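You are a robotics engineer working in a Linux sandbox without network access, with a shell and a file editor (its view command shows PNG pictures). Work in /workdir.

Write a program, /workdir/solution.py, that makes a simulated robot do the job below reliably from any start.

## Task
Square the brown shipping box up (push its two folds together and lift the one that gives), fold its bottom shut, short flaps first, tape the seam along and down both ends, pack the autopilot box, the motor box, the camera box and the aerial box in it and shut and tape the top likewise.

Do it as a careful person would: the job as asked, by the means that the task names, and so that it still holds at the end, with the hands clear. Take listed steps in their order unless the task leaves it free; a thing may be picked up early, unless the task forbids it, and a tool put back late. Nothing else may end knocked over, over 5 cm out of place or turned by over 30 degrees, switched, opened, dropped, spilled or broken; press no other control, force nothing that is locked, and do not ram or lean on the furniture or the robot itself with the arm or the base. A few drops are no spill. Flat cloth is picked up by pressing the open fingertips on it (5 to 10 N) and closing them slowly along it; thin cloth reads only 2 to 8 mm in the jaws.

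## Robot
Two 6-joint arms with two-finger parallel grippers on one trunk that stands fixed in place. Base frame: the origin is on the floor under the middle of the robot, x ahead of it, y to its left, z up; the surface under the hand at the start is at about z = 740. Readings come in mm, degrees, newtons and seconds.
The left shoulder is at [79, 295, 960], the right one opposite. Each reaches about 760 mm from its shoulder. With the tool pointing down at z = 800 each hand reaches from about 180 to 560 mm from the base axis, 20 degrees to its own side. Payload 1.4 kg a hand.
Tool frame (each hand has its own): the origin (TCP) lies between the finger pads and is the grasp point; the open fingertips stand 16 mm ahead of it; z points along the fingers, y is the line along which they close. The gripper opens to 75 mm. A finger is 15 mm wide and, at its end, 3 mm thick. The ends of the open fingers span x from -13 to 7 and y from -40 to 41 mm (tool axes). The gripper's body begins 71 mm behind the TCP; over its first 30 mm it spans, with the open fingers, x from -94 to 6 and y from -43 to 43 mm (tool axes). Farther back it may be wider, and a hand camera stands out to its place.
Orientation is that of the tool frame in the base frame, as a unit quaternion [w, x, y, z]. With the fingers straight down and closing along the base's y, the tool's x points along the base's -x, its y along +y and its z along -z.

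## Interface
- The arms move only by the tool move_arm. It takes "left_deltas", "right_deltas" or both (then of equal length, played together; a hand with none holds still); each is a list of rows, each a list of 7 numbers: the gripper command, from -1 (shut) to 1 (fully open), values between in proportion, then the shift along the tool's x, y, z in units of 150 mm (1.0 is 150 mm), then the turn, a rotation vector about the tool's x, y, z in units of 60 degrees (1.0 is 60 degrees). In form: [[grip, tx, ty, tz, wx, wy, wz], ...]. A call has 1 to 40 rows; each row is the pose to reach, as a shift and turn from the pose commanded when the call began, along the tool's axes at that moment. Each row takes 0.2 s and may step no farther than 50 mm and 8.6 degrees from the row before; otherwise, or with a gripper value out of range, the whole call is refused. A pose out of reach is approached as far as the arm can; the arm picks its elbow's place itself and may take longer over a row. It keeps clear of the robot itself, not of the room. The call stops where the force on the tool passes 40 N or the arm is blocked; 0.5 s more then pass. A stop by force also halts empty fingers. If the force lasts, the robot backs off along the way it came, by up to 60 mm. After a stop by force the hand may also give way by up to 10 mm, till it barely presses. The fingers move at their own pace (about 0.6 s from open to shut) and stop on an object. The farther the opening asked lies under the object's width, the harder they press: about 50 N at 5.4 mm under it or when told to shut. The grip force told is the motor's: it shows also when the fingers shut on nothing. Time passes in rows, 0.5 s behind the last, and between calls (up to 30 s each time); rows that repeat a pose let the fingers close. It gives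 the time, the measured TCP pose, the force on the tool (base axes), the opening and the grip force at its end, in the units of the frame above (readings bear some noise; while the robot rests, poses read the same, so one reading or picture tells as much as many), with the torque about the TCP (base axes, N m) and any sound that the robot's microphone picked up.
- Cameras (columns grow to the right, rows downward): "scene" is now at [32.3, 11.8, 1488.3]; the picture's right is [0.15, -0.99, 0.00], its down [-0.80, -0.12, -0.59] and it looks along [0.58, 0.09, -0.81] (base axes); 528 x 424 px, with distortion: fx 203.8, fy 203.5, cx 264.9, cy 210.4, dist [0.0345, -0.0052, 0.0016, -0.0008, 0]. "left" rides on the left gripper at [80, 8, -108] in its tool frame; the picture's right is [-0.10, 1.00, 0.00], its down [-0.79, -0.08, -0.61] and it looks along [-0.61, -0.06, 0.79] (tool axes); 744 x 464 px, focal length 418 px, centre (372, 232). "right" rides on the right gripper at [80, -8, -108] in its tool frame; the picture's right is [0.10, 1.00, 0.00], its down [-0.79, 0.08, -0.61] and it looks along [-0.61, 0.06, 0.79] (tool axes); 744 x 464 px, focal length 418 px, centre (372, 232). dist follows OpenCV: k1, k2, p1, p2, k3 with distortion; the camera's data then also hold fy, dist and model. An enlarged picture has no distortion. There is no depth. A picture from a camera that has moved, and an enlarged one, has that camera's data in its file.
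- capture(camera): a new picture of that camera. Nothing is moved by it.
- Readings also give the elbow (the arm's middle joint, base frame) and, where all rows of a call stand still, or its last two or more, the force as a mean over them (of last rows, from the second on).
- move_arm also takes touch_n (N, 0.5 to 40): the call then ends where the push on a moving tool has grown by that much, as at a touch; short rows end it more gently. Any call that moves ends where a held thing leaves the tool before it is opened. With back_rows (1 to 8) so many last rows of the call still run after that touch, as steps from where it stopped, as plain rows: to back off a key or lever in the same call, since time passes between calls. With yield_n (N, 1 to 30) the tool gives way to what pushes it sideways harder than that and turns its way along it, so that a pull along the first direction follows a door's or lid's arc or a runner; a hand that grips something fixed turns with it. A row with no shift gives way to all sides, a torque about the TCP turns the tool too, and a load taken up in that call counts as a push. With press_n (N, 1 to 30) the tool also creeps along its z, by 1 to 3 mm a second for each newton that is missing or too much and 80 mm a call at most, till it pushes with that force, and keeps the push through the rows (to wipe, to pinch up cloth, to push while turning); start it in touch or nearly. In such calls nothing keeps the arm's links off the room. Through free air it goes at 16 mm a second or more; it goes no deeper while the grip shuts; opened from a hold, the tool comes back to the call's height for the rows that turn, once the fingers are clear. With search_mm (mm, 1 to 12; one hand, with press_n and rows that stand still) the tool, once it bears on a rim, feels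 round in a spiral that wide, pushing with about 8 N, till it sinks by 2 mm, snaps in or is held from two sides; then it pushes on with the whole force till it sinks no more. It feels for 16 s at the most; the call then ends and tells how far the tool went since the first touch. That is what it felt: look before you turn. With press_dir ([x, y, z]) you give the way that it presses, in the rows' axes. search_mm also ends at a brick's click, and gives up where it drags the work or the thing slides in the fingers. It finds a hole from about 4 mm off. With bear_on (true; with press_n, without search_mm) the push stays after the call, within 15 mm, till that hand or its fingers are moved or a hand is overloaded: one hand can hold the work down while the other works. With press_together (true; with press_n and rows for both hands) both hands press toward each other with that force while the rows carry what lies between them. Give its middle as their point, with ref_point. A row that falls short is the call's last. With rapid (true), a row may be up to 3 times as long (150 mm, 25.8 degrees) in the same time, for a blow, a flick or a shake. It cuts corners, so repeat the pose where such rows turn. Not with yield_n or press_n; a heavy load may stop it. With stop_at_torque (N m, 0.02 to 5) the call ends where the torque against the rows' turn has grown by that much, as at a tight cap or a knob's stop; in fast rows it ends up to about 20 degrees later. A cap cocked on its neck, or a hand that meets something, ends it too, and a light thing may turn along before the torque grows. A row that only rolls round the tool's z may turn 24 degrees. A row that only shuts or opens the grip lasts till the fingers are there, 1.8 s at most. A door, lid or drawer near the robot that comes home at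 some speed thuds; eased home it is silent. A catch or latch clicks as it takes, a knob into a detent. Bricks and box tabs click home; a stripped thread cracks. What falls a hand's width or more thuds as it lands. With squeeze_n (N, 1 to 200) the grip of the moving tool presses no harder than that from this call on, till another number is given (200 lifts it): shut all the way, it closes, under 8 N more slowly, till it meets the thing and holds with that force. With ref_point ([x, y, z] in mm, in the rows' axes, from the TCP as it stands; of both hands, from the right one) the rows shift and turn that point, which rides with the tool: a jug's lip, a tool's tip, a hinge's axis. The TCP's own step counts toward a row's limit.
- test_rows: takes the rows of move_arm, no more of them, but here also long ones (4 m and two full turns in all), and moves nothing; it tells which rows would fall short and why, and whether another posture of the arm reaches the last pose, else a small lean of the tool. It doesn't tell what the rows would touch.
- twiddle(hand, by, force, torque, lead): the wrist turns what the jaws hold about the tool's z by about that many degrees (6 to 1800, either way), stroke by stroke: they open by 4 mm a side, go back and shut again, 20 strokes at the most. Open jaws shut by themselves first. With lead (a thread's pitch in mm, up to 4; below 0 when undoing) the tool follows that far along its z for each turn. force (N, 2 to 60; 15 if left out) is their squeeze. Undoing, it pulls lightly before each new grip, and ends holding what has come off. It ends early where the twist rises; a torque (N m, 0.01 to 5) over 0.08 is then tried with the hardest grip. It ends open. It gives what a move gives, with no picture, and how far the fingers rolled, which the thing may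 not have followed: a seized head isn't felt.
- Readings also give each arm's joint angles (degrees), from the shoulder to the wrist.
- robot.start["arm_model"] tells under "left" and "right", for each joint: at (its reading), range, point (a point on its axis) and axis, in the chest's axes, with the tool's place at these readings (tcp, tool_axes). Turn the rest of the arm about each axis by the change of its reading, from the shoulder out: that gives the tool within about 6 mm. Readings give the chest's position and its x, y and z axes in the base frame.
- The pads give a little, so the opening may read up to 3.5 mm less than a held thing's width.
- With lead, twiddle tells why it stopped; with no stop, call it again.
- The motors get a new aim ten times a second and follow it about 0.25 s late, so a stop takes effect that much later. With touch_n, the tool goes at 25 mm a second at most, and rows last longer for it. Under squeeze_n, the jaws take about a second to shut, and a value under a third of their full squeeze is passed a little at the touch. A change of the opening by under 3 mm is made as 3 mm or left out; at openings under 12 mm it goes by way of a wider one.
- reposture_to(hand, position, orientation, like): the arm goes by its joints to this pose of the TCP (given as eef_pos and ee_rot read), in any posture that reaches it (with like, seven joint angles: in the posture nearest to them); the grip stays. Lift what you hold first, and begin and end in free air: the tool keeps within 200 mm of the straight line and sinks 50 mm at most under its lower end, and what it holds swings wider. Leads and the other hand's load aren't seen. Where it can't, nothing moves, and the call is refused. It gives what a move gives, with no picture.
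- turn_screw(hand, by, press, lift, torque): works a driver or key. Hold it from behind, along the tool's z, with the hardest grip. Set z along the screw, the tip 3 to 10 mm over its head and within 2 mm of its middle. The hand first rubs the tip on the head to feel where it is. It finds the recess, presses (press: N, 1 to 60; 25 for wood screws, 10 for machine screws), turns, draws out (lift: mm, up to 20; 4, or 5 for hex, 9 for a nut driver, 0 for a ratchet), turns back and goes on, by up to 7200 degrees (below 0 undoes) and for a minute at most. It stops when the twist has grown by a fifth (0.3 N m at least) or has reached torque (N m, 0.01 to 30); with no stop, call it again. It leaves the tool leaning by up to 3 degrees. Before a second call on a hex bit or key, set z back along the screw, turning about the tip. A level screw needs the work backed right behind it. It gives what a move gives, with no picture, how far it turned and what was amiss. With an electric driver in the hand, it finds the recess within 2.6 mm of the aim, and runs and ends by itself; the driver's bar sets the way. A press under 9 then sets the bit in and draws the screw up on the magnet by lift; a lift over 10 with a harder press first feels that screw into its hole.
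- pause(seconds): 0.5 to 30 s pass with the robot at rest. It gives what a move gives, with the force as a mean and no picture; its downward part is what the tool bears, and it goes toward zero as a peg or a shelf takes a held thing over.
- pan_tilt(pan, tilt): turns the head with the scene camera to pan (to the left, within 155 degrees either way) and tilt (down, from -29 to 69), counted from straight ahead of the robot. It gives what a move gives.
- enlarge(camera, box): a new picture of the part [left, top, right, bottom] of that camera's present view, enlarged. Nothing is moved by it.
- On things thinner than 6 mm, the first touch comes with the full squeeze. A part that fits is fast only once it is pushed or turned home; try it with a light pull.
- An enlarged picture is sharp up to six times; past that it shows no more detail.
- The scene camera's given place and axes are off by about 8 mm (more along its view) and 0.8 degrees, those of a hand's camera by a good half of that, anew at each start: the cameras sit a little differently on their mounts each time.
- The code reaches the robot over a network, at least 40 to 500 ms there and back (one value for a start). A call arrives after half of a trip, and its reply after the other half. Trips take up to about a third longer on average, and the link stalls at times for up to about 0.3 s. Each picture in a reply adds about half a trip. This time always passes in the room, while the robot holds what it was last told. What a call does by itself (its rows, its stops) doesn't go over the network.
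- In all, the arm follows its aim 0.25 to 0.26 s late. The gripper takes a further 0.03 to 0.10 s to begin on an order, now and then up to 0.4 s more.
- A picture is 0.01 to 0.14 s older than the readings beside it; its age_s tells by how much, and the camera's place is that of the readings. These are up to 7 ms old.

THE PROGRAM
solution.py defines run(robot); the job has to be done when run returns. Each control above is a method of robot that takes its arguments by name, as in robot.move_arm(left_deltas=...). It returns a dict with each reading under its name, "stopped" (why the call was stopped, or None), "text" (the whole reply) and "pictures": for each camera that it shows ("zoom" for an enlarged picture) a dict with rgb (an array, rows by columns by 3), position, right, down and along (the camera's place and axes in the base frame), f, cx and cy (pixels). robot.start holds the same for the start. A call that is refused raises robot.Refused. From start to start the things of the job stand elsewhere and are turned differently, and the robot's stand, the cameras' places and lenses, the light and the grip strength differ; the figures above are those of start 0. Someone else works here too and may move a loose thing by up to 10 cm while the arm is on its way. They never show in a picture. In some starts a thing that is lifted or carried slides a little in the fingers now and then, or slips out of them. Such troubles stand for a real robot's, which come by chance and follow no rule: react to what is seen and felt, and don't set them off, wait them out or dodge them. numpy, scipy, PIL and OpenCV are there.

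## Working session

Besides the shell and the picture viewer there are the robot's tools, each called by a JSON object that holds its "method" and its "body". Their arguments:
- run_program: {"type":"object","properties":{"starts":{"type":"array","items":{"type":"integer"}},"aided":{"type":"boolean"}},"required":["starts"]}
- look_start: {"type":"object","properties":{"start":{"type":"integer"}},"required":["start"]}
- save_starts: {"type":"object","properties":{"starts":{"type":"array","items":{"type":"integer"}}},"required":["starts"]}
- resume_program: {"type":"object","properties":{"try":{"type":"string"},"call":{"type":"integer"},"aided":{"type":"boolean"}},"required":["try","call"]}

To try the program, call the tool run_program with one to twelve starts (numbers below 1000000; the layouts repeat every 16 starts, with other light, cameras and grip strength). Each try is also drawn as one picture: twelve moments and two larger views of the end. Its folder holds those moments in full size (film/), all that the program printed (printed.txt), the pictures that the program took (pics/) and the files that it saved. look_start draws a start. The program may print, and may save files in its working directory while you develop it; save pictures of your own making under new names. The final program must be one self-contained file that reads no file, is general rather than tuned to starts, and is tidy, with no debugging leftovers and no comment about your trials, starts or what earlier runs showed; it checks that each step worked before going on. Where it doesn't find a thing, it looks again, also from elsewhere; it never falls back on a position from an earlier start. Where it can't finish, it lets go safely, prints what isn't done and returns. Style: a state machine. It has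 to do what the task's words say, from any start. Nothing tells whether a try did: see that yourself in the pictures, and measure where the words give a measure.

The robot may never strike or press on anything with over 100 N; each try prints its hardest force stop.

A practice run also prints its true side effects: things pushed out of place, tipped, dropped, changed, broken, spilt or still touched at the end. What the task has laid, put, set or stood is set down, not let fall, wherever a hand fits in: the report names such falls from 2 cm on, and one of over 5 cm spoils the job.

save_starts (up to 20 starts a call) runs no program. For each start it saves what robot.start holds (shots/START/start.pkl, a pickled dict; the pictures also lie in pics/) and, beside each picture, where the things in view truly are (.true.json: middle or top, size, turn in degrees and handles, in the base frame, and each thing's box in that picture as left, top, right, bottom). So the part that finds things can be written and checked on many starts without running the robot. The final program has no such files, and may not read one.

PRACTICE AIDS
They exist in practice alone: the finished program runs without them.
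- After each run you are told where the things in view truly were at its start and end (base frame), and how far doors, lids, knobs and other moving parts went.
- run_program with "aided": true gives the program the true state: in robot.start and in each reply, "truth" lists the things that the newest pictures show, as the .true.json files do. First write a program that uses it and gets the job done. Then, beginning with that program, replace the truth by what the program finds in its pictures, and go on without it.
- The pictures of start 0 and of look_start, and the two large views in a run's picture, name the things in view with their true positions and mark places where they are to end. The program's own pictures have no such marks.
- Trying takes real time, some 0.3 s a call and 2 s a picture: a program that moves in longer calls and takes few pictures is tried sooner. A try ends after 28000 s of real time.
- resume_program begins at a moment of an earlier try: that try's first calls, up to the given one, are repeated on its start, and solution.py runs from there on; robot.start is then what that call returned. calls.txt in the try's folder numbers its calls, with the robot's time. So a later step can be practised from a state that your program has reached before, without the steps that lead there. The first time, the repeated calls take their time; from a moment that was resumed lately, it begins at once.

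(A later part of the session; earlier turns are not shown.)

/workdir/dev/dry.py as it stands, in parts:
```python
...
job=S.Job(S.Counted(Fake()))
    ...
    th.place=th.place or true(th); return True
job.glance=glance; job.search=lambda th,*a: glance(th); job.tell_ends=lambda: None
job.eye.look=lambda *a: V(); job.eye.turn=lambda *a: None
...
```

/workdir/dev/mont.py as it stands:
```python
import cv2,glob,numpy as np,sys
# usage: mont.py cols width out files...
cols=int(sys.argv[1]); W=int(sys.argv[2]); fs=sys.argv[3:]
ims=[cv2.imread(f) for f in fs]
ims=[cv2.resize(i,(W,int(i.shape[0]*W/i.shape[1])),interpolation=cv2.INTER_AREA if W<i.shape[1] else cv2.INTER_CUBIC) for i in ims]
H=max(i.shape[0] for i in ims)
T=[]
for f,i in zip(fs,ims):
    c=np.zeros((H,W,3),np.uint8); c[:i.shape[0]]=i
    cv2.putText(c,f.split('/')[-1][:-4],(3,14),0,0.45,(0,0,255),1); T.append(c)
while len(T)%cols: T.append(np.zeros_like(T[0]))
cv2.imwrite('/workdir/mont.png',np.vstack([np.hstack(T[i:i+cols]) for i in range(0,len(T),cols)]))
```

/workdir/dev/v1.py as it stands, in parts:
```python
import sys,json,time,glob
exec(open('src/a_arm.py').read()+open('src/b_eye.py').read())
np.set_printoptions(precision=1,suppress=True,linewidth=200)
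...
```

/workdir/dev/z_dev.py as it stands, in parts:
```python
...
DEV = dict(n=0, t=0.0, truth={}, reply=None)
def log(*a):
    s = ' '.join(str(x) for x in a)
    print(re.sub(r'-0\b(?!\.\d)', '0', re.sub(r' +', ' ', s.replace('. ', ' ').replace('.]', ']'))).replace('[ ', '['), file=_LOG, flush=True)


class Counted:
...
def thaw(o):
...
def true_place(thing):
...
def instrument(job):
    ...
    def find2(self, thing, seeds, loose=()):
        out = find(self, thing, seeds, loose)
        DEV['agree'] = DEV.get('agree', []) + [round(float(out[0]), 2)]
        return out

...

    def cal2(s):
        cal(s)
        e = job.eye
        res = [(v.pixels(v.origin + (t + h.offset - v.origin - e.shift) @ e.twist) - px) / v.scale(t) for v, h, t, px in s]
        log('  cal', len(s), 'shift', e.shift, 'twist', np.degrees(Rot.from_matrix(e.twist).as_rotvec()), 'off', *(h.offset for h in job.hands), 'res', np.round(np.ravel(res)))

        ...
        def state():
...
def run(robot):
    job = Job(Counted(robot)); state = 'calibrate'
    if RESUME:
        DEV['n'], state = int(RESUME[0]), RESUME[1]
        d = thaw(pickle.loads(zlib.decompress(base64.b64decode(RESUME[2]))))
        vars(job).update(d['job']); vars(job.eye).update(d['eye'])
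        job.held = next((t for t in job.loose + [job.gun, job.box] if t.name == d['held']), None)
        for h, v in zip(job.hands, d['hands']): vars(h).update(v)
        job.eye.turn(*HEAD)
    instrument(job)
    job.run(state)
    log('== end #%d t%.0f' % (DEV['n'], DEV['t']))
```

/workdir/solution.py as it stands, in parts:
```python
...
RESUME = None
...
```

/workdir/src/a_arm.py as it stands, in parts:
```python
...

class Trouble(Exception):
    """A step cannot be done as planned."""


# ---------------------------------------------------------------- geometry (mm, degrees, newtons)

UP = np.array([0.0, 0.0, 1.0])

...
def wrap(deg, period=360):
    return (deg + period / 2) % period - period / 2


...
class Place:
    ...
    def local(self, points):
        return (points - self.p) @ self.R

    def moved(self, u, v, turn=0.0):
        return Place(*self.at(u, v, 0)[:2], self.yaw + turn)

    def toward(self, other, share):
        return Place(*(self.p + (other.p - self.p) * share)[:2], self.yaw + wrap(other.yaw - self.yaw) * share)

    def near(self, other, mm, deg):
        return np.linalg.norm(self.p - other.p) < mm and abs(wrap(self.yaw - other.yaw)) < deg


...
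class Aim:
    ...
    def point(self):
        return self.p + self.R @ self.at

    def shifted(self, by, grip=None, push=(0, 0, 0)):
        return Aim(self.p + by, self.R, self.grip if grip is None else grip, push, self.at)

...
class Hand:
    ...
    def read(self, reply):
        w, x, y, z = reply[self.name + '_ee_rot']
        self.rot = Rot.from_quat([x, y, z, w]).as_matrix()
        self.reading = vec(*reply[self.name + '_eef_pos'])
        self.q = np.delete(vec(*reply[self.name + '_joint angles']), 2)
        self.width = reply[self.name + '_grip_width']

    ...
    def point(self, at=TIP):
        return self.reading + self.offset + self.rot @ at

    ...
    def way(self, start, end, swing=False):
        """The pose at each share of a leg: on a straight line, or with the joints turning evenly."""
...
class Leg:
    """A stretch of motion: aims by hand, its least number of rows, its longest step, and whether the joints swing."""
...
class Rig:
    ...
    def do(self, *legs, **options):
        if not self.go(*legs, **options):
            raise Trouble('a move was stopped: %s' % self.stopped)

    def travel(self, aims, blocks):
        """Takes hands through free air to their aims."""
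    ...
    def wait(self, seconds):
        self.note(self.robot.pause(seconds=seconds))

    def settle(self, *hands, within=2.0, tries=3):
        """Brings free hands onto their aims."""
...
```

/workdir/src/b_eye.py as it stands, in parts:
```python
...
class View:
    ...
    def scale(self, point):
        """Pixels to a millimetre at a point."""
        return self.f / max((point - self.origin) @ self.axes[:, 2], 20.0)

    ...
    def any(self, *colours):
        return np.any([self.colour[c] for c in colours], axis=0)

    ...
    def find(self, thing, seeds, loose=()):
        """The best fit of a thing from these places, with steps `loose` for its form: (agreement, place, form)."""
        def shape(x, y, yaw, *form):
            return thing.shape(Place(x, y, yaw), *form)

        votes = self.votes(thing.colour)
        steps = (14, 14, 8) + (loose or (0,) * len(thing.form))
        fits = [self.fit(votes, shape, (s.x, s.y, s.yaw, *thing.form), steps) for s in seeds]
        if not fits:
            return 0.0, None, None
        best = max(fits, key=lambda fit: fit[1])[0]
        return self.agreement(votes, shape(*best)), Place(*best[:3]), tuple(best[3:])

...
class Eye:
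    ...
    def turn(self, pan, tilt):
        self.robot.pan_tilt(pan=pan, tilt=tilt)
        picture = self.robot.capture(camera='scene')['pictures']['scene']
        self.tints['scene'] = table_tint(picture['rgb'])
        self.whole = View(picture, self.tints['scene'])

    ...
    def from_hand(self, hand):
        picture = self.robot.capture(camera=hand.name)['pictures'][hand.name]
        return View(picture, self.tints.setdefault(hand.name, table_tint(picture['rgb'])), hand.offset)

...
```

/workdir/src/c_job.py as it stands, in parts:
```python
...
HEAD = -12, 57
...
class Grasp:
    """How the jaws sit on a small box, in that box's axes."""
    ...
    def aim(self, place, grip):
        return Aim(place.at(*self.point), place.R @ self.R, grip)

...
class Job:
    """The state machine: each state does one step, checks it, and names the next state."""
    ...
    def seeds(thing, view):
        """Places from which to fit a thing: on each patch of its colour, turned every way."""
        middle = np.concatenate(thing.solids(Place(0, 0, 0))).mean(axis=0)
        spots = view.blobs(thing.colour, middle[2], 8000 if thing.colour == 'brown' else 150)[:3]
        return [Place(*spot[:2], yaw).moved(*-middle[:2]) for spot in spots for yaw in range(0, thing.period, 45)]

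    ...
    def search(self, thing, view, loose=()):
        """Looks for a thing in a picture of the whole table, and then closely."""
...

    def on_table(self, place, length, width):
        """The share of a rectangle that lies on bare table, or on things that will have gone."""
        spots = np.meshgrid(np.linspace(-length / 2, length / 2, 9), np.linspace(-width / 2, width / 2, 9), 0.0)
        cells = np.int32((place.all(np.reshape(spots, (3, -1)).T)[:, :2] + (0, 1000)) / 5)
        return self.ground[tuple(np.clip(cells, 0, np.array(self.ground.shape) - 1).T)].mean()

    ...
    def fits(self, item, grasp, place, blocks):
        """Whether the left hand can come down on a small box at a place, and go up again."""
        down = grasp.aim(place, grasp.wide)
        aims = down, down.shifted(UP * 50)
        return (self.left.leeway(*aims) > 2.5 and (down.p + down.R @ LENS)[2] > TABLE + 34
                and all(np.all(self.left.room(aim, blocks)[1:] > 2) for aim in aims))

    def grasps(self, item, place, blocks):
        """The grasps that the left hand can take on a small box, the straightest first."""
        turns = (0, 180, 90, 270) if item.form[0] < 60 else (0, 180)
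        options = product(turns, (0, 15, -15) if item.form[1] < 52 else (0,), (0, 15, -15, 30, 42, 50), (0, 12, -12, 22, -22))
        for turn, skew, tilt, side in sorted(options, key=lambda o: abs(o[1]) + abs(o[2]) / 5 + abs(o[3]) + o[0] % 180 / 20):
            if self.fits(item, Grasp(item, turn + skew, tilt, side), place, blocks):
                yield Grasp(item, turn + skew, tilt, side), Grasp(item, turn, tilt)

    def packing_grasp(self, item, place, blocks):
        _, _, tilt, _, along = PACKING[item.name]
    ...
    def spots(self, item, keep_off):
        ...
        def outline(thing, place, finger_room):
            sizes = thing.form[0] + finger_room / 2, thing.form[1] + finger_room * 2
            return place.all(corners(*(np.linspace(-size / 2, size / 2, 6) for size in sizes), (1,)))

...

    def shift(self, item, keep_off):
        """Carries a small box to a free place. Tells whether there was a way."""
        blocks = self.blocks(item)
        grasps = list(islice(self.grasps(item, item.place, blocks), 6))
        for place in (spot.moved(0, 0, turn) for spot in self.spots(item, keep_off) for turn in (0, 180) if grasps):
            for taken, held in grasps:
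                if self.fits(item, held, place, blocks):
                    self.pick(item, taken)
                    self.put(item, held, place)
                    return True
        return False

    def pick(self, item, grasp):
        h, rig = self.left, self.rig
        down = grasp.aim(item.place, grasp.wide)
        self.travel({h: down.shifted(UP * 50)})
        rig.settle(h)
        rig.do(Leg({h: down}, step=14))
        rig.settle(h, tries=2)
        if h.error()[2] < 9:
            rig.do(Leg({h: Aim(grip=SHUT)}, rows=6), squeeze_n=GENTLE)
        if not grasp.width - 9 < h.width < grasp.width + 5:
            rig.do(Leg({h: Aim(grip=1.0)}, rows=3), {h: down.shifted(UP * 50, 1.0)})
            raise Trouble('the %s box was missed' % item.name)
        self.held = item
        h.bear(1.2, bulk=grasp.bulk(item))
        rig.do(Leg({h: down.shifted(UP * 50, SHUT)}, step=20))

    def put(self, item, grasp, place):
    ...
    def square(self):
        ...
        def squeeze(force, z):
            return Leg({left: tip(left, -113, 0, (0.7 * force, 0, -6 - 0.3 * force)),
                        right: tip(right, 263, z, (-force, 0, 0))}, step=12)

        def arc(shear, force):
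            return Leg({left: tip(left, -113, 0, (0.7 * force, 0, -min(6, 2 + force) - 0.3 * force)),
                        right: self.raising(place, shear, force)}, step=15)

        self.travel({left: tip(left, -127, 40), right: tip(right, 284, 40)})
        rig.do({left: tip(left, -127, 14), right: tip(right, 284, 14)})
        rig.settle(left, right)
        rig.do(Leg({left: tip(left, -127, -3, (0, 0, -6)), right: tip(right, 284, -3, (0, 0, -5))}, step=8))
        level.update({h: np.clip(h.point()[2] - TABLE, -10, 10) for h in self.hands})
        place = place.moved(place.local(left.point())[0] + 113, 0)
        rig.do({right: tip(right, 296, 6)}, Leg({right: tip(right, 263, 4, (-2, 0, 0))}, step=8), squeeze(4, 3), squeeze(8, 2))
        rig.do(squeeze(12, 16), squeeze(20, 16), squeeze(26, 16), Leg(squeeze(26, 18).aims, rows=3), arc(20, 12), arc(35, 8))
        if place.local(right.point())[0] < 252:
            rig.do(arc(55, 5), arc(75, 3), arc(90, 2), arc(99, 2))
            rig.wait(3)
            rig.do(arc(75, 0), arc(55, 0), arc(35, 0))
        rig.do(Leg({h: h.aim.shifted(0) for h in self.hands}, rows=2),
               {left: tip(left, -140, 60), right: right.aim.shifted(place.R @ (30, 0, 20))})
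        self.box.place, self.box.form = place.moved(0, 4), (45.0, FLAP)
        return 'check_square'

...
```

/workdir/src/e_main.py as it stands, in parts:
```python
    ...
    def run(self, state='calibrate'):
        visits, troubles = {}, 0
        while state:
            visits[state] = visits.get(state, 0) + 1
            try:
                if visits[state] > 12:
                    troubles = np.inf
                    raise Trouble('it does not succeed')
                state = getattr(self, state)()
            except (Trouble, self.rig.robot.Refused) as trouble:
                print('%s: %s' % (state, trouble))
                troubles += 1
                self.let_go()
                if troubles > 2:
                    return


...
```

View /workdir/mont.png

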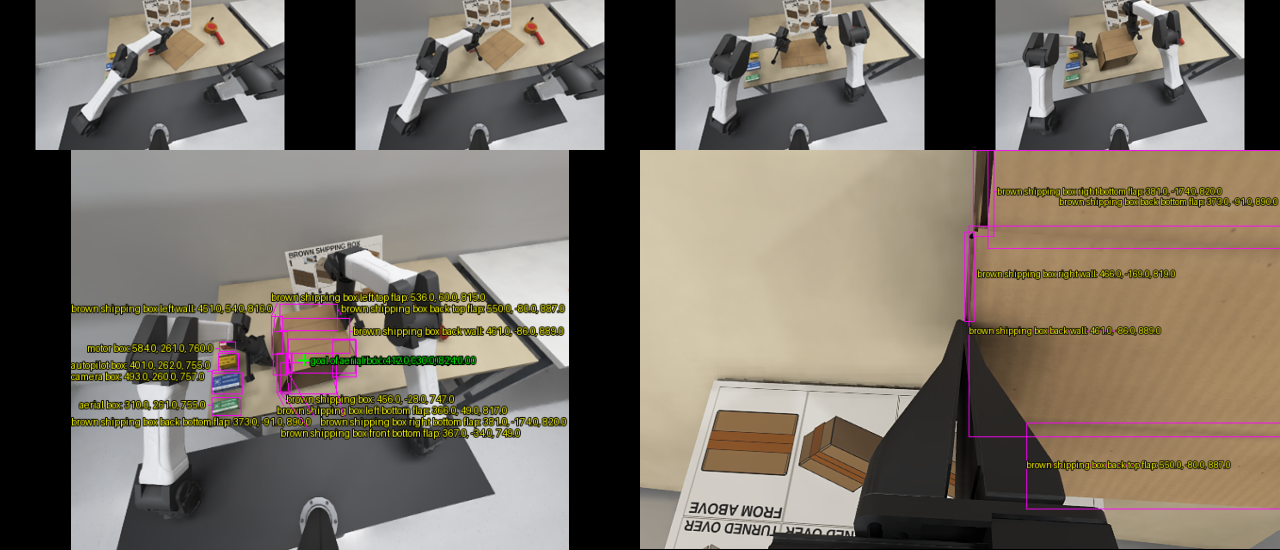

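```bash
cd /workdir; cat > dev/ed.py <<'E'
A,B,C,D,M,Z='src/a_arm.py','src/b_eye.py','src/c_job.py','src/d_job.py','src/e_main.py','dev/z_dev.py'
import os; os.chdir('/workdir')
def sub(f,a,b):
    s=open(f).read(); assert s.count(a)==1,(f,s.count(a),a); open(f,'w').write(s.replace(a,b))
def fn(f,name,new):
    """replace a method by new text"""
    import re
    s=open(f).read(); m=re.search(r'^( *)(@staticmethod\n *)?def %s\(.*\n'%name,s,re.M); assert m,name
    ind=len(m.group(1)); e=re.search(r'\n+(?= {0,%d}\S)|\Z'%ind,s[m.end():])
    open(f,'w').write(s[:m.start()]+new.strip('\n')+s[m.end()+e.start():])
E
python3 - <<'E'
exec(open('/workdir/dev/ed.py').read())
fn(B,'votes','''
    def votes(self, colour, scale):
        """For each pixel, how far it speaks for (up to 1) or against (down to -1) a thing of this colour."""
        printed = ('blue', 'green', 'red', 'yellow')
        if colour == 'brown':
            votes = np.where(self.any('brown', 'orange'), 1.0, np.where(self.any('dark', *printed), 0.0, -1.0))
        elif colour == 'orange':
            votes = np.where(self.any('orange', 'red'), 1.0, np.where(self.any('dark'), 0.0, -1.0))
        else:
            own = cv2.morphologyEx(self.any(colour).astype(np.uint8), cv2.MORPH_OPEN, np.ones((2, 2)))
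            label = (self.warmth < -0.13) & (cv2.distanceTransform(1 - own, cv2.DIST_L2, 3) < 17 * scale)
            votes = np.where(self.any(colour), 1.0, np.where(label, 0.7, -0.3))
            votes = np.where(self.any('beige', *(c for c in printed if c != colour)), -1.0, votes)
            votes = np.where(self.any('dark'), 0.0, votes)
        return (votes * ~self.hidden).astype(np.float32)
''')
sub(B,'''        votes = self.votes(thing.colour)
        steps''','''        if not seeds:
            return 0.0, None, None
        votes = self.votes(thing.colour, self.scale(seeds[0].p))
        steps''')
sub(B,'''        if not fits:
            return 0.0, None, None
''','')
fn(C,'shift','''
    def shift(self, item, keep_off):
        """Carries a small box to a free place. Tells whether there was a way."""
        blocks, spots = self.blocks(item), self.spots(item, keep_off)
        places = []
        for count in (6, 400):
            places += [spot.moved(0, 0, turn) for spot in islice(spots, count) for turn in (0, 180)]
            for grasp, place in product(islice(self.grasps(item, item.place, blocks), 6), places):
                if self.fits(item, grasp, place, blocks):
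                    self.pick(item, grasp)
                    self.put(item, grasp, place)
                    return True
        return False
''')
fn(C,'grasps','''
    def grasps(self, item, place, blocks):
        """The grasps that the left hand can take on a small box, the straightest first."""
        turns = (0, 180, 90, 270) if item.form[0] < 60 else (0, 180)
        options = product(turns, (0, 15, -15, 30, 42, 50), (0, 8, -8, 16, -16))
        for option in sorted(options, key=lambda o: o[0] % 180 / 20 + abs(o[1]) / 5 + abs(o[2])):
            if self.fits(item, Grasp(item, *option), place, blocks):
                yield Grasp(item, *option)
''')
sub(C,'''        down = grasp.aim(item.place, grasp.wide)
        self.travel({h: down.shifted(UP * 50)})
        rig.settle(h)
''','''        self.travel({h: grasp.aim(item.place, grasp.wide).shifted(UP * 50)})
        rig.settle(h, tries=1)
        down = grasp.aim(self.confirm(item, h), grasp.wide)
''')
sub(C,'''    def on_table(self, place''','''    def confirm(self, thing, hand):
        """Makes sure by the camera of a hand over it that a thing is still in its place, and refines that place."""
        agreement, place, _ = self.eye.from_hand(hand).find(thing, [thing.place])
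        if agreement < 0.6 or not place.near(thing.place, 22, 12):
            raise Moved('the %s is no longer where it was' % thing.name)
        return thing.place.toward(place, 0.5)

    def on_table(self, place''')
sub(A,'''class Trouble(Exception):
    """A step cannot be done as planned."""
''','''class Trouble(Exception):
    """A step cannot be done as planned."""


class Moved(Trouble):
    """A thing is no longer where it was seen."""
''')
sub(C,"finger_room / 2, thing","finger_room * 0.7, thing")
sub(C,'''        rig.do(squeeze(12, 16), squeeze(20, 16), squeeze(26, 16), Leg(squeeze(26, 18).aims, rows=3), arc(20, 12), arc(35, 8))
        if place.local(right.point())[0] < 252:
            rig.do(arc(55, 5), arc(75, 3), arc(90, 2), arc(99, 2))
            rig.wait(3)
            rig.do(arc(75, 0), arc(55, 0), arc(35, 0))
''','''        flat = np.linalg.norm(left.point() - right.point())
        rig.do(squeeze(12, 16))
        for force in (25, 31):
            rig.do(squeeze(force, 16), Leg(squeeze(force, 19).aims, rows=2))
            rig.do(arc(14, 16), arc(22, 12))
            if np.linalg.norm(left.point() - right.point()) < flat - 3.5:
                rig.do(arc(35, 8), arc(55, 5), arc(75, 3), arc(90, 2), arc(98, 2))
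                rig.wait(3)
                rig.do(arc(75, 0), arc(55, 0), arc(35, 0))
                break
''')
# dev
sub(Z,"    def cal2(s):",'''    def confirm2(thing, hand):
        DEV['agree'] = []; was = thing.place
        try: return confirm(thing, hand)
        finally:
            p, t = DEV['fit'][1], true_place(thing)
            log('  hand #%d' % DEV['n'], thing.name.split()[0], DEV['agree'], 'vs scene (%.0f %.0f %.0f)' % (p.x - was.x, p.y - was.y, wrap(p.yaw - was.yaw, 180)), t and 'err(%.0f %.0f %.0f)' % (p.x - t.x, p.y - t.y, wrap(p.yaw - t.yaw, 180)), 'z', np.round(hand.rot[:, 2] * 100))
    confirm, job.confirm = job.confirm, confirm2

    def cal2(s):''')
sub(Z,"        DEV['agree'] = DEV.get","        DEV['fit'] = out; DEV['agree'] = DEV.get")
sub(Z,'''    if RESUME:
        DEV['n'], state = int(RESUME[0]), RESUME[1]
        d = thaw(pickle.loads(zlib.decompress(base64.b64decode(RESUME[2]))))
''','''    if robot.start.get('clock', 0) > 1:
        R = [(r, thaw(pickle.loads(zlib.decompress(base64.b64decode(r[2]))))) for r in RESUME]
        r, d = min(R, key=lambda r: sum(np.linalg.norm(v['reading'] - h.reading) for h, v in zip(job.hands, r[1]['hands'])))
        DEV['n'], state = int(r[0]), r[1]
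''')
sub(M,"if troubles > 2:","if troubles > 4:")
E
cat > dev/build.sh <<'E'
#!/bin/bash
# build.sh final | build.sh "{'stand':0}" [TRY:CALL[:STATE] ...]
cd /workdir
cat src/*.py > solution.py
if [ "$1" != final ]; then
  echo "STOP_AT = ${1:-{\}}" >> solution.py; shift
  echo "RESUME = []" >> solution.py
  for a in "$@"; do IFS=: read t c s <<< "$a"; l=($(grep "^$c " runs/$t/state.txt | tail -1)); [ -z "${l[2]}" ] && echo NO STATE $a
    echo "RESUME += [('${l[0]}', '${s:-${l[1]}}', '${l[2]}')]" >> solution.py; done
  cat dev/z_dev.py >> solution.py
fi
python3 -m py_compile solution.py
E
dev/build.sh "{'lay':0}" 055_start3:115; sed -i 's/^job.glance=glance;/job.confirm=lambda th,h: (S.DEV.update(fit=(1,th.place)), th.place)[1]\njob.glance=glance;/' dev/dry.py
```

```text
(no output)
```

{"method": "resume_program", "body": {"try": "055_start3", "call": 115, "aided": true}}

```text
start 3: the program crashed; ended at 213 s after 2 calls; force stops 0; side effects: none; picture: runs/056_start3/film.png
truly, at the start (base frame, mm): brown shipping box middle [433.0, -64.0, 742.0], turned -90.0 degrees; autopilot box middle [334.0, 151.0, 755.0], turned 113.0 degrees; brown shipping box inside top [389.0, -64.0, 818.0], turned -90.0 degrees; motor box middle [576.0, 230.0, 760.0], turned 79.0 degrees; camera box middle [478.0, 144.0, 757.0], turned 5.0 degrees; aerial box middle [615.0, 132.0, 755.0], turned -86.0 degrees; brown shipping box front bottom flap middle [344.0, -64.0, 742.0], turned to 0.0 degrees (shut 90.0, open 0.0); brown shipping box left bottom flap middle [348.0, -29.0, 748.0], turned to 0.0 degrees (shut 90.0, open 0.0); brown shipping box back bottom flap middle [344.0, -214.0, 751.0], turned to 0.0 degrees (shut 90.0, open 0.0); brown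 shipping box left wall middle [433.0, -29.0, 748.0], turned to 2.0 degrees (shut 90.0, open 0.0); brown shipping box back wall middle [433.0, -214.0, 751.0], turned to 178.0 degrees (shut 90.0, open 0.0); brown shipping box left top flap middle [518.0, -29.0, 748.0], turned to 0.0 degrees (shut 90.0, open 0.0); brown shipping box front top flap middle [522.0, -64.0, 742.0], turned to 0.0 degrees (shut 90.0, open 0.0); brown shipping box back top flap middle [522.0, -214.0, 751.0], turned to 0.0 degrees (shut 90.0, open 0.0)
truly, at the end (base frame, mm): brown shipping box middle [483.0, -30.0, 742.0], turned -91.0 degrees; autopilot box middle [309.0, 259.0, 755.0], turned 91.0 degrees; brown shipping box inside top [439.0, -29.0, 819.0], turned -91.0 degrees; motor box middle [576.0, 230.0, 760.0], turned 79.0 degrees; camera box middle [310.0, 353.0, 757.0], turned -89.0 degrees; aerial box middle [394.0, 291.0, 755.0], turned 91.0 degrees; red tape gun middle [525.0, -443.0, 769.0], turned 4.0 degrees; brown shipping box right bottom flap middle [395.0, -137.0, 819.0], turned to -0.0 degrees (shut 90.0, open 0.0); brown shipping box right wall middle [480.0, -139.0, 819.0], turned to 92.0 degrees (shut 90.0, open 0.0); brown shipping box left bottom flap middle [401.0, 87.0, 819.0], turned to -0.6 degrees (shut 90.0, open 0.0); brown shipping box left wall middle [486.0, 84.0, 819.0], turned to 92.0 degrees (shut 90.0, open 0.0); brown shipping box back bottom flap middle [395.0, -23.0, 895.0], turned to 0.0 degrees (shut 90.0, open 0.0); brown shipping box right top flap middle [565.0, -142.0, 819.0], turned to -0.1 degrees (shut 90.0, open 0.0)
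truly, parts that move: brown shipping box front bottom flap turns from 90 (shut) to 0 (open) degrees: 0 at the start, -0.1 to 0.1 on the way, -0 at the end; brown shipping box left bottom flap turns from 90 (shut) to 0 (open) degrees: 0 at the start, -0.6 to 1.1 on the way, -0.6 at the end; brown shipping box back bottom flap turns from 90 (shut) to 0 (open) degrees: 0 at the start, 0 to 0 on the way, 0 at the end; brown shipping box left wall turns from 90 (shut) to 0 (open) degrees: 2 at the start, 2 to 135 on the way, 92 at the end; brown shipping box back wall turns from 90 (shut) to 0 (open) degrees: 178 at the start, 45 to 178 on the way, 88 at the end; brown shipping box left top flap turns from 90 (shut) to 0 (open) degrees: 0 at the start, 0 to 1.3 on the way, 1.3 at the end; brown shipping box front top flap turns from 90 (shut) to 0 (open) degrees: 0 at the start, 0 to 0.1 on the way, 0.1 at the end; brown shipping box back top flap turns from 90 (shut) to 0 (open) degrees: 0 at the start, 0 to 0.5 on the way, 0.5 at the end
Traceback (most recent call last):
  File "solution.py", line 1603, in run
    job.run(state)
    ~~~~~~~^^^^^^^
  File "solution.py", line 1439, in run
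    state = getattr(self, state)()
  File "solution.py", line 1580, in state
    return fn()
  File "solution.py", line 1120, in stand
    self.travel(entering(-139, -45, 45, 38, 25))
    ~~~~~~~~~~~^^^^^^^^^^^^^^^^^^^^^^^^^^^^^^^^^
  File "solution.py", line 744, in travel
    self.rig.travel(aims, self.blocks(*but))
    ~~~~~~~~~~~~~~~^^^^^^^^^^^^^^^^^^^^^^^^^
  File "solution.py", line 366, in travel
    others = [o.balls(a) for o in self.hands if o is not h for a in (o.aim, aims.get(o, o.aim))]
              ~~~~~~~^^^
  File "solution.py", line 249, in balls
    parts = np.r_[GRIPPER, finger, finger * (1, -1, 1, 1), self.bulk]
            ~~~~~^^^^^^^^^^^^^^^^^^^^^^^^^^^^^^^^^^^^^^^^^^^^^^^^^^^^
ValueError: all the input arrays must have same number of dimensions, but the array at index 0 has 2 dimension(s) and the array at index 3 has 1 dimension(s)
```

```bash
cd /workdir; python3 - <<'E'
exec(open('/workdir/dev/ed.py').read())
sub(Z,"vars(h).update(v)\n","vars(h).update(v); h.bulk = np.reshape(h.bulk, (-1, 4))\n")
sub(Z,"        job.eye.turn(*HEAD)\n","        job.eye.turn(*HEAD)\n        for k, v in vars(Job(robot)).items(): vars(job).setdefault(k, v)\n")
E
dev/build.sh "{'lay':0}" 055_start3:115
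```

```text
(no output)
```

{"method": "resume_program", "body": {"try": "055_start3", "call": 115, "aided": true}}

```text
start 3: the program ran to its end; ended at 501 s after 171 calls; force stops 1, the hardest at 40 N; side effects: spares motor on the floor; spares carton is still touched; spares carton front bottom is still touched; spares carton front top is still touched; spares gun is still touched; picture: runs/057_start3/film.png
truly, at the start (base frame, mm): brown shipping box middle [433.0, -64.0, 742.0], turned -90.0 degrees; autopilot box middle [334.0, 151.0, 755.0], turned 113.0 degrees; brown shipping box inside top [389.0, -64.0, 818.0], turned -90.0 degrees; motor box middle [576.0, 230.0, 760.0], turned 79.0 degrees; camera box middle [478.0, 144.0, 757.0], turned 5.0 degrees; aerial box middle [615.0, 132.0, 755.0], turned -86.0 degrees; brown shipping box front bottom flap middle [344.0, -64.0, 742.0], turned to 0.0 degrees (shut 90.0, open 0.0); brown shipping box left bottom flap middle [348.0, -29.0, 748.0], turned to 0.0 degrees (shut 90.0, open 0.0); brown shipping box back bottom flap middle [344.0, -214.0, 751.0], turned to 0.0 degrees (shut 90.0, open 0.0); brown shipping box left wall middle [433.0, -29.0, 748.0], turned to 2.0 degrees (shut 90.0, open 0.0); brown shipping box back wall middle [433.0, -214.0, 751.0], turned to 178.0 degrees (shut 90.0, open 0.0); brown shipping box left top flap middle [518.0, -29.0, 748.0], turned to 0.0 degrees (shut 90.0, open 0.0); brown shipping box front top flap middle [522.0, -64.0, 742.0], turned to 0.0 degrees (shut 90.0, open 0.0); brown shipping box back top flap middle [522.0, -214.0, 751.0], turned to 0.0 degrees (shut 90.0, open 0.0)
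truly, at the end (base frame, mm): brown shipping box middle [187.0, 539.0, 926.0], turned 66.0 degrees; autopilot box middle [309.0, 259.0, 755.0], turned 91.0 degrees; motor box middle [314.0, 781.0, 20.0], turned -62.0 degrees; camera box middle [310.0, 353.0, 757.0], turned -89.0 degrees; aerial box middle [376.0, 302.0, 755.0], turned 87.0 degrees; red tape gun middle [217.0, -632.0, 897.0], turned 118.0 degrees; brown shipping box left bottom flap middle [95.0, 531.0, 990.0], turned to 94.3 degrees (shut 90.0, open 0.0); brown shipping box front bottom flap middle [198.0, 581.0, 1004.0], turned to -6.8 degrees (shut 90.0, open 0.0); brown shipping box left wall middle [76.0, 480.0, 971.0], turned to 87.4 degrees (shut 90.0, open 0.0); brown shipping box left top flap middle [68.0, 439.0, 897.0], turned to -0.4 degrees (shut 90.0, open 0.0); brown shipping box front top flap middle [186.0, 494.0, 851.0], turned to -11.2 degrees (shut 90.0, open 0.0); brown shipping box back top flap middle [39.0, 556.0, 829.0], turned to 1.0 degrees (shut 90.0, open 0.0)
truly, parts that move: brown shipping box front bottom flap turns from 90 (shut) to 0 (open) degrees: 0 at the start, -6.8 to 62 on the way, -6.8 at the end; brown shipping box left bottom flap turns from 90 (shut) to 0 (open) degrees: 0 at the start, -0.6 to 160.5 on the way, 94.3 at the end; brown shipping box back bottom flap turns from 90 (shut) to 0 (open) degrees: 0 at the start, -10.6 to 50.3 on the way, 27.5 at the end; brown shipping box left wall turns from 90 (shut) to 0 (open) degrees: 2 at the start, 2 to 92.1 on the way, 87.4 at the end; brown shipping box back wall turns from 90 (shut) to 0 (open) degrees: 178 at the start, 87.6 to 178 on the way, 92.6 at the end; brown shipping box left top flap turns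 from 90 (shut) to 0 (open) degrees: 0 at the start, -0.4 to 1.3 on the way, -0.4 at the end; brown shipping box front top flap turns from 90 (shut) to 0 (open) degrees: 0 at the start, -11.2 to 1.6 on the way, -11.2 at the end; brown shipping box back top flap turns from 90 (shut) to 0 (open) degrees: 0 at the start, -0.4 to 3.1 on the way, 1 at the end
tape: a move was stopped: stopped in row 8 (left hand): the force on the tool passed its limit at 40 N (the readings are from after the stop); the commanded pose is now the measured one
tape: the tape gun is not to be seen
tape: the tape gun is not to be seen
tape: the tape gun is not to be seen
tape: the tape gun is not to be seen
```

```bash
cd /workdir; cut -c1-170 runs/057_start3/log.txt | head -90
```

```text
== stand #117 t213
 .stand:1120 #118 t216 L[368 148 820] e[-2 -2 -2] F[-1 2 3] w50 R[360 -196 820] e[-1 1 -2] F[1 0 2] w50 
 .stand:1121 #119 t217 L[348 98 795] e[-3 1 -2] F[0 1 2] w50 R[342 -146 795] e[-2 -1 -2] F[0 -1 3] w50 
 .settle:427 #120 t218 L[350 97 796] e[-1 -1 -1] F[-1 1 2] w50 R[343 -143 796] e[-1 1 -1] F[0 -1 1] w50 
 .settle:427 #121 t219 L[350 98 796] e[0 0 -1] F[-2 0 0] w50 R[342 -144 794] e[-3 0 -3] F[0 -2 -1] w50 
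 .settle:427 #122 t220 R[344 -144 796] e[-1 0 -1] F[0 1 -2] w50 
 .stand:1123 #123 t223 L[398 86 799] e[3 -1 3] F[-1 2 1] w50 R[393 -133 800] e[3 2 4] F[-1 -3 1] w50 
 .settle:427 #124 t224 L[397 86 796] e[1 -1 -1] F[0 -1 0] w50 R[391 -134 798] e[1 2 1] F[0 -1 0] w50 
 .stand:1126 #125 t228 L[375 91 940] e[2 5 2] F[-4 2 -1] w3 R[372 -143 941] e[2 -7 2] F[-4 -2 -2] w3 
 .stand:1128 #126 t231 L[383 88 945] e[1 2 0] F[2 -2 1] w14 
 .settle:427 #127 t232 L[382 88 946] e[1 2 0] F[1 0 0] w14 
 .stand:1130 #128 t233 L[381 89 945] e[-1 3 0] F[1 0 1] w3 
 .stand:1128 #129 t236 R[379 -138 947] e[0 -2 2] F[3 0 1] w14 
 .settle:427 #130 t237 R[379 -138 948] e[0 -2 2] F[0 1 1] w14 
 .stand:1130 #131 t239 R[378 -142 946] e[-1 -6 1] F[1 -1 1] w2 
 .stand:1131 #132 t241 L[426 92 978] e[18 6 10] F[-4 4 -1] w3 R[430 -141 983] e[21 -5 15] F[-2 -3 2] w2 
 .settle:427 #133 t242 L[422 91 978] e[14 5 10] F[0 2 5] w3 R[428 -140 983] e[20 -4 15] F[1 -3 9] w3 
 .stand:1133 #134 t245 L[384 81 998] e[-14 -5 -9] F[-5 3 -4] w30 R[384 -132 995] e[-14 4 -13] F[-3 -3 -2] w30 
 .stand_aside:747 #135 t248 L[304 416 998] e[-1 0 0] F[2 0 2] w0 R[304 -417 1001] e[-1 -1 2] F[3 -1 2] w0 
 see #136 shipping ok [0.76, 0.76] (460 -23 -90) [177 0 0] err(2 1 1) leftW=89
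== short_flaps #136 t248
 .short_flaps:1210 #137 t253 L[455 135 975] e[0 0 0] F[-2 0 -1] w0 R[455 -180 975] e[0 1 0] F[-5 1 -1] w0 
 .short_flaps:1211 #138 t254 L[455 102 972] e[0 -1 1] F[-3 0 0] w0 R[455 -148 969] e[0 1 -2] F[3 0 0] w0 
 .settle:427 #139 t255 R[455 -149 969] e[0 -1 -2] F[4 -2 1] w0 
 .short_flaps:1213 #140 t259 L[452 61 862] e[-3 6 -1] F[0 -2 1] w0 R[455 -109 862] e[0 -8 -1] F[-1 1 3] w0 
 .short_flaps:1215 #142 t266 L[456 84 998] e[1 1 -2] F[2 -1 0] w0 R[457 -131 1001] e[2 -3 1] F[3 0 0] w0 
 .stand_aside:747 #143 t270 L[304 417 998] e[-1 1 0] F[2 0 2] w0 R[305 -416 1000] e[0 0 1] F[-1 0 0] w0 
 see #144 shipping ok [0.77, 0.78] (455 -23 -92) [177 90 0] err(3 0 0) leftW=89 left_b=95 right_b=90
== ready_gun #144 t270
 .park:750 #145 t274 R[79 -528 981] e[-1 0 3] F[0 1 1] w0 
 see #146 tape ok [0.85] (528 -435 5) 
 .take_gun:1276 #147 t278 R[468 -459 809] e[2 -1 0] F[-1 0 1] w60 
 .settle:427 #148 t279 R[470 -459 809] e[3 -1 0] F[1 -1 0] w60 
 .settle:427 #149 t280 R[466 -457 806] e[0 1 -2] F[-2 1 0] w60 
 .settle:427 #150 t281 R[466 -457 807] e[0 1 -2] F[-1 0 -1] w60 
 .take_gun:1278 #151 t282 R[487 -455 756] e[-5 0 2] F[-5 2 1] w60 
 .settle:427 #152 t283 R[493 -456 755] e[1 -1 1] F[-4 2 2] w60 
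 .take_gun:1281 #153 t285 R[493 -457 755] e[1 -1 1] F[-3 1 2] w22 
 .take_gun:1289 #154 t287 R[496 -456 798] e[4 -1 4] F[2 -1 -5] w22 
 .leave_gun:1294 #155 t290 R[464 -474 801] e[0 1 6] F[-6 3 -3] w22 
 .settle:427 #156 t291 R[466 -475 798] e[2 -1 4] F[0 0 -2] w22 
 .leave_gun:1296 #157 t292 R[466 -474 762] e[2 0 8] F[-1 0 0] w22 
 .leave_gun:1299 #158 t295 R[447 -499 814] e[0 -1 -4] F[0 1 -1] w60 
 .stand_aside:747 #159 t298 R[305 -416 998] e[0 0 -1] F[2 -2 3] w0 
== swivel #159 t298
 .swivel:1182 #160 t302 L[379 -2 1015] e[-1 -1 -1] F[-4 2 -3] w46 
 .swivel:1183 #161 t304 L[379 -3 958] e[-1 -2 -3] F[3 -1 1] w46 
 .settle:427 #162 t305 L[379 -2 958] e[-1 -1 -3] F[0 0 0] w46 
 .settle:427 #163 t306 L[379 0 958] e[-1 1 -3] F[-3 2 -3] w46 
 .swivel:1185 #164 t310 L[392 -97 961] e[0 6 0] F[-1 2 0] w3 
 .settle:427 #165 t311 L[391 -98 961] e[-1 5 0] F[0 2 0] w3 
 .settle:427 #166 t312 L[390 -101 961] e[-2 2 0] F[2 2 3] w3 
 .swivel:1187 #167 t314 L[395 -107 1019] e[3 -4 4] F[-4 7 -3] w46 
 .stand_aside:747 #168 t318 L[304 416 998] e[0 -1 0] F[1 -2 0] w0 
 see #169 shipping ok [0.78, 0.78] (453 -45 -28) [177 90 0] err(6 -2 3) leftW=87 left_b=94 right_b=90
== swivel #169 t318
== long_flaps #169 t318
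 .long_flaps:1232 #170 t323 L[298 -47 992] e[-1 0 0] F[0 0 2] w45 
 .long_flaps:1233 #171 t324 L[345 -70 960] e[0 2 -3] F[-2 2 -1] w45 
 .settle:427 #172 t325 L[346 -72 962] e[1 0 -1] F[-2 3 0] w45 
 .long_flaps:1235 #173 t330 L[376 -31 963] e[10 1 39] F[-1 2 10] w3 
 .long_flaps:1237 #175 t338 L[323 -4 976] e[0 -2 3] F[3 -3 0] w19 
 .long_flaps:1232 #176 t340 L[367 87 988] e[1 0 3] F[1 -3 1] w45 
 .long_flaps:1233 #177 t342 L[415 60 962] e[-1 0 -3] F[-5 2 -1] w45 
 .settle:427 #178 t343 L[417 59 965] e[1 -1 0] F[-2 0 -1] w45 
 .long_flaps:1235 #179 t347 L[395 -4 974] e[2 -22 49] F[-2 0 9] w3 
 .long_flaps:1237 #181 t355 L[347 45 972] e[2 -1 4] F[1 -2 -1] w19 
 .stand_aside:747 #182 t360 L[304 415 995] e[0 -1 -2] F[-3 -3 -3] w0 
 see #183 shipping ok [0.81] (457 -49 -21) [177 90 45] err(1 2 2) back_b=28 front_b=34 leftW=92 left_b=94 right_b=90
== hold #183 t360
 .hold:1250 #184 t364 L[403 -30 1007] e[0 -1 -2] F[-3 4 -2] w74 
 .hold:1251 #185 t365 L[404 -33 972] e[1 -4 -1] F[2 -2 2] w74 
 .settle:427 #186 t366 L[404 -31 972] e[1 -2 -2] F[2 -3 2] w75 
 .settle:427 #187 t367 L[403 -29 972] e[0 -1 -2] F[3 -4 3] w75 
 .hold:1253 #188 t370 L[377 -30 915] e[-25 -1 -7] F[-4 0 20] w48 
 see #189 shipping ok [0.84, 0.84] (465 -21 -25) [177 90 90] err(0 -2 3) back_b=28 back_t=3 front_b=34 front_t=-6 leftW=90 left_b=94 right_b=90
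== tape #189 t370
 .park:750 #190 t373 R[79 -527 979] e[-1 1 2] F[0 1 -1] w0 
 see #191 tape ok [0.85] (472 -434 55) err(0 9 5) 
 .take_gun:1276 #192 t376 R[456 -488 814] e[2 0 2] F[-4 3 1] w60 
 .settle:427 #193 t377 R[459 -489 812] e[4 -1 0] F[0 0 0] w60 
 .settle:427 #194 t378 R[455 -487 809] e[1 1 -3] F[1 -1 0] w60 
 .settle:427 #195 t379 R[454 -488 809] e[0 0 -3] F[1 -1 1] w60 
 .take_gun:1278 #196 t381 R[457 -478 756] e[-5 0 3] F[0 1 1] w60 
 .settle:427 #197 t382 R[459 -477 752] e[-2 1 -2] F[1 -1 0] w60 
 .settle:427 #198 t382 R[460 -477 752] e[-2 1 -2] F[-1 0 1] w60 
 .take_gun:1281 #199 t384 R[459 -476 752] e[-3 2 -1] F[-1 0 1] w22 
 .take_gun:1289 #200 t386 R[463 -477 796] e[1 1 3] F[-1 1 -4] w22 
 .tape:1348 #202 t398 R[615 -84 916] e[5 6 18] F[-4 0 -4] w22 
 .tape:1349 #203 t400 R[600 -85 860] e[1 0 3] F[7 0 -2] w22 
```

```bash
cd /workdir; cut -c1-150 runs/057_start3/log.txt | sed -n '91,135p'; ls runs/057_start3/film | tr '\n' ' '; python3 dev/mont.py 4 400 runs/057_start3/film/*.png; cat dev/e14.py | tail -45
```

```text
 .settle:427 #204 t401 R[604 -82 861] e[5 2 4] F[4 0 -3] w22 
 .settle:427 #205 t402 R[598 -83 858] e[0 1 1] F[-4 0 -6] w22 
 .tape:1351 #206 t403 R[590 -78 861] e[12 -4 5] F[8 1 -2] w22 
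 .roll:1340 #207 t404 R[581 -74 860] e[3 1 4] F[13 -3 -3] w22 
 .roll:1340 #208 t405 R[580 -72 865] e[1 3 3] F[4 -3 -7] w22 
 .roll:1340 #209 t406 R[570 -69 868] e[-9 6 0] F[8 -3 -5] w22 
 .roll:1340 #210 t407 R[570 -68 872] e[-9 7 -2] F[6 -2 -7] w22 
 .roll:1340 #211 t408 R[569 -69 879] e[-9 6 -2] F[5 -2 -8] w22 
 .roll:1340 #212 t409 R[570 -69 885] e[-9 6 -2] F[4 -3 -6] w22 
 .roll:1340 #213 t410 R[570 -69 889] e[-9 6 -4] F[6 -3 -7] w22 
 .roll:1340 #214 t411 R[570 -68 896] e[-9 6 -3] F[4 -4 -8] w22 
 .roll:1340 #215 t412 R[570 -68 902] e[-9 7 -2] F[5 -3 -7] w22 
 .roll:1340 #216 t413 R[569 -68 908] e[-9 7 -2] F[5 -2 -4] w22 
 .roll:1340 #217 t414 R[510 -39 917] e[-68 36 0] F[1 -1 -3] w22 
 .roll:1340 #218 t415 R[509 -39 918] e[-69 36 -5] F[4 1 -5] w22 
 .roll:1340 #219 t416 R[504 -40 920] e[-75 35 -8] F[-5 0 -9] w22 
 .tape:1354 #220 t418 R[491 -26 938] e[7 4 7] F[3 2 -2] w22 
 .roll:1340 #221 t420 R[459 -35 902] e[-25 -5 -28] F[2 2 1] w22 
 .roll:1340 #222 t421 R[459 -36 896] e[-19 -9 -34] F[6 2 -1] w22 
 .roll:1340 #223 t422 R[461 -40 897] e[-9 -16 -33] F[9 0 0] w22 
 .roll:1340 #224 t423 R[465 -45 899] e[3 -25 -32] F[12 -3 1] w22 
 .roll:1340 #225 t424 R[469 -51 901] e[13 -35 -30] F[13 -3 0] w22 
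 .roll:1340 #226 t424 R[471 -55 902] e[22 -42 -28] F[15 -4 1] w22 
 .roll:1340 #227 t426 R[471 -55 902] e[30 -46 -28] F[13 -4 1] w22 
 .roll:1340 #228 t426 R[471 -56 902] e[37 -50 -28] F[13 -3 1] w22 
 .roll:1340 #229 t427 R[471 -56 902] e[44 -53 -28] F[14 -4 1] w22 
 .roll:1340 #230 t428 R[471 -56 902] e[51 -57 -28] F[15 -5 0] w22 
 .roll:1340 #231 t429 R[471 -56 902] e[59 -60 -28] F[13 -4 0] w22 
 .roll:1340 #232 t430 R[471 -56 902] e[66 -63 -28] F[13 -5 0] w22 
 .roll:1340 #233 t431 R[471 -56 902] e[73 -67 -28] F[14 -3 0] w22 
 .tape:1358 #234 t432 L[363 -29 902] e[-15 -112 -70] F[-3 -1 19] w50 
 .stand_aside:747 #235 t434 L[361 -31 911] e[57 -447 -86] F[-4 1 36] w16 
 .roll:1340 #236 t435 R[468 -53 912] e[78 -68 -18] F[11 -3 2] w22 
 .roll:1340 #237 t436 R[468 -53 912] e[85 -71 -18] F[11 -4 0] w22 
 .roll:1340 #238 t436 R[468 -53 912] e[92 -74 -19] F[11 -4 1] w22 
 .roll:1340 #239 t437 R[468 -53 912] e[99 -78 -19] F[11 -4 2] w22 
 .roll:1340 #240 t438 R[468 -53 912] e[107 -82 -19] F[11 -2 2] w22 
 .roll:1340 #241 t439 R[468 -53 912] e[114 -85 -19] F[12 -4 2] w22 
 .roll:1340 #242 t440 R[468 -53 912] e[121 -89 -19] F[12 -4 2] w22 
 .roll:1340 #243 t441 R[479 -61 916] e[139 -100 -15] F[18 -6 3] w22 
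 .roll:1340 #244 t442 R[491 -73 924] e[159 -115 -7] F[21 -11 1] w22 
 .roll:1340 #245 t443 R[497 -84 929] e[171 -129 -1] F[25 -11 1] w22 
 .roll:1340 #246 t444 R[497 -84 929] e[178 -132 -2] F[24 -11 0] w22 
 .roll:1340 #247 t445 R[496 -84 929] e[185 -136 -2] F[24 -12 1] w22 
 .roll:1340 #248 t446 R[496 -84 929] e[193 -140 -2] F[23 -12 1] w22 
00_211s.png 01_228s.png 02_241s.png 03_270s.png 04_285s.png 05_318s.png 06_335s.png 07_376s.png 08_399s.png 09_442s.png 10_468s.png 11_501s.png def run(robot):
    robot, rig = begin(robot); L, R = rig.hands
    def pic(tag):
        show(rig,tag,'L'); T=truth(robot.enlarge(camera='scene', box=[150, 90, 370, 266])); return T
    c=np.array([456,-49,916.5]); B=rz(-31)
    def pinch(s,ph,g,back=0,f=0,r=54):
        F=B@rx(s*ph); Rr=F@ry(-80 if s>0 else -65)@DOWN
        return {L:Aim(c+B@[0,s*75,0]+F@[-97 if s>0 else -92,0,r]-Rr[:,2]*back,Rr,g,push=-UP*f)}
    for s in (-1,1):
        rig.go({**pinch(s,0,.2,60),'swing':1},pinch(s,0,.2)); rig.settle(L); pic('in')
        rig.go({**pinch(s,0,-1),'rows':4},{**pinch(s,0,-1,f=4),'rows':2},*[pinch(s,ph,-1,f=4) for ph in (25,50)]); pic('50')
        rig.go(pinch(s,80,-1,f=4),{L:pinch(s,80,-1,f=4)[L],'rows':20}); pic('75')
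        rig.go(pinch(s,45,-1),{**pinch(s,45,-.5),'rows':3},pinch(s,45,-.5,60)); T=pic('off')
        if not hasattr(robot._r,'put'):
            B=rz(T['B']['yaw']); c=np.array(T['B']['centre'][:2]+[916.5])+B@[0,77,0]
    def hold(z,g,f,u=-60):
        return {L:tip_aim(c+B@[u,0,z],B@ry(-40)@DOWN,g,-UP*f)}
    rig.go(hold(90,1,0),hold(50,1,0)); rig.settle(L); pic('over')
    rig.go({**hold(25,1,12),'step':10}); pic('half')
    rig.go({**hold(3,.5,22),'step':10},{**hold(3,.5,22),'rows':5}); pic('down')
    rig.go({**hold(3,.2,22),'rows':10}); pic('down')
    robot.extra=(c.tolist(),B.tolist()); robot.dump()
```

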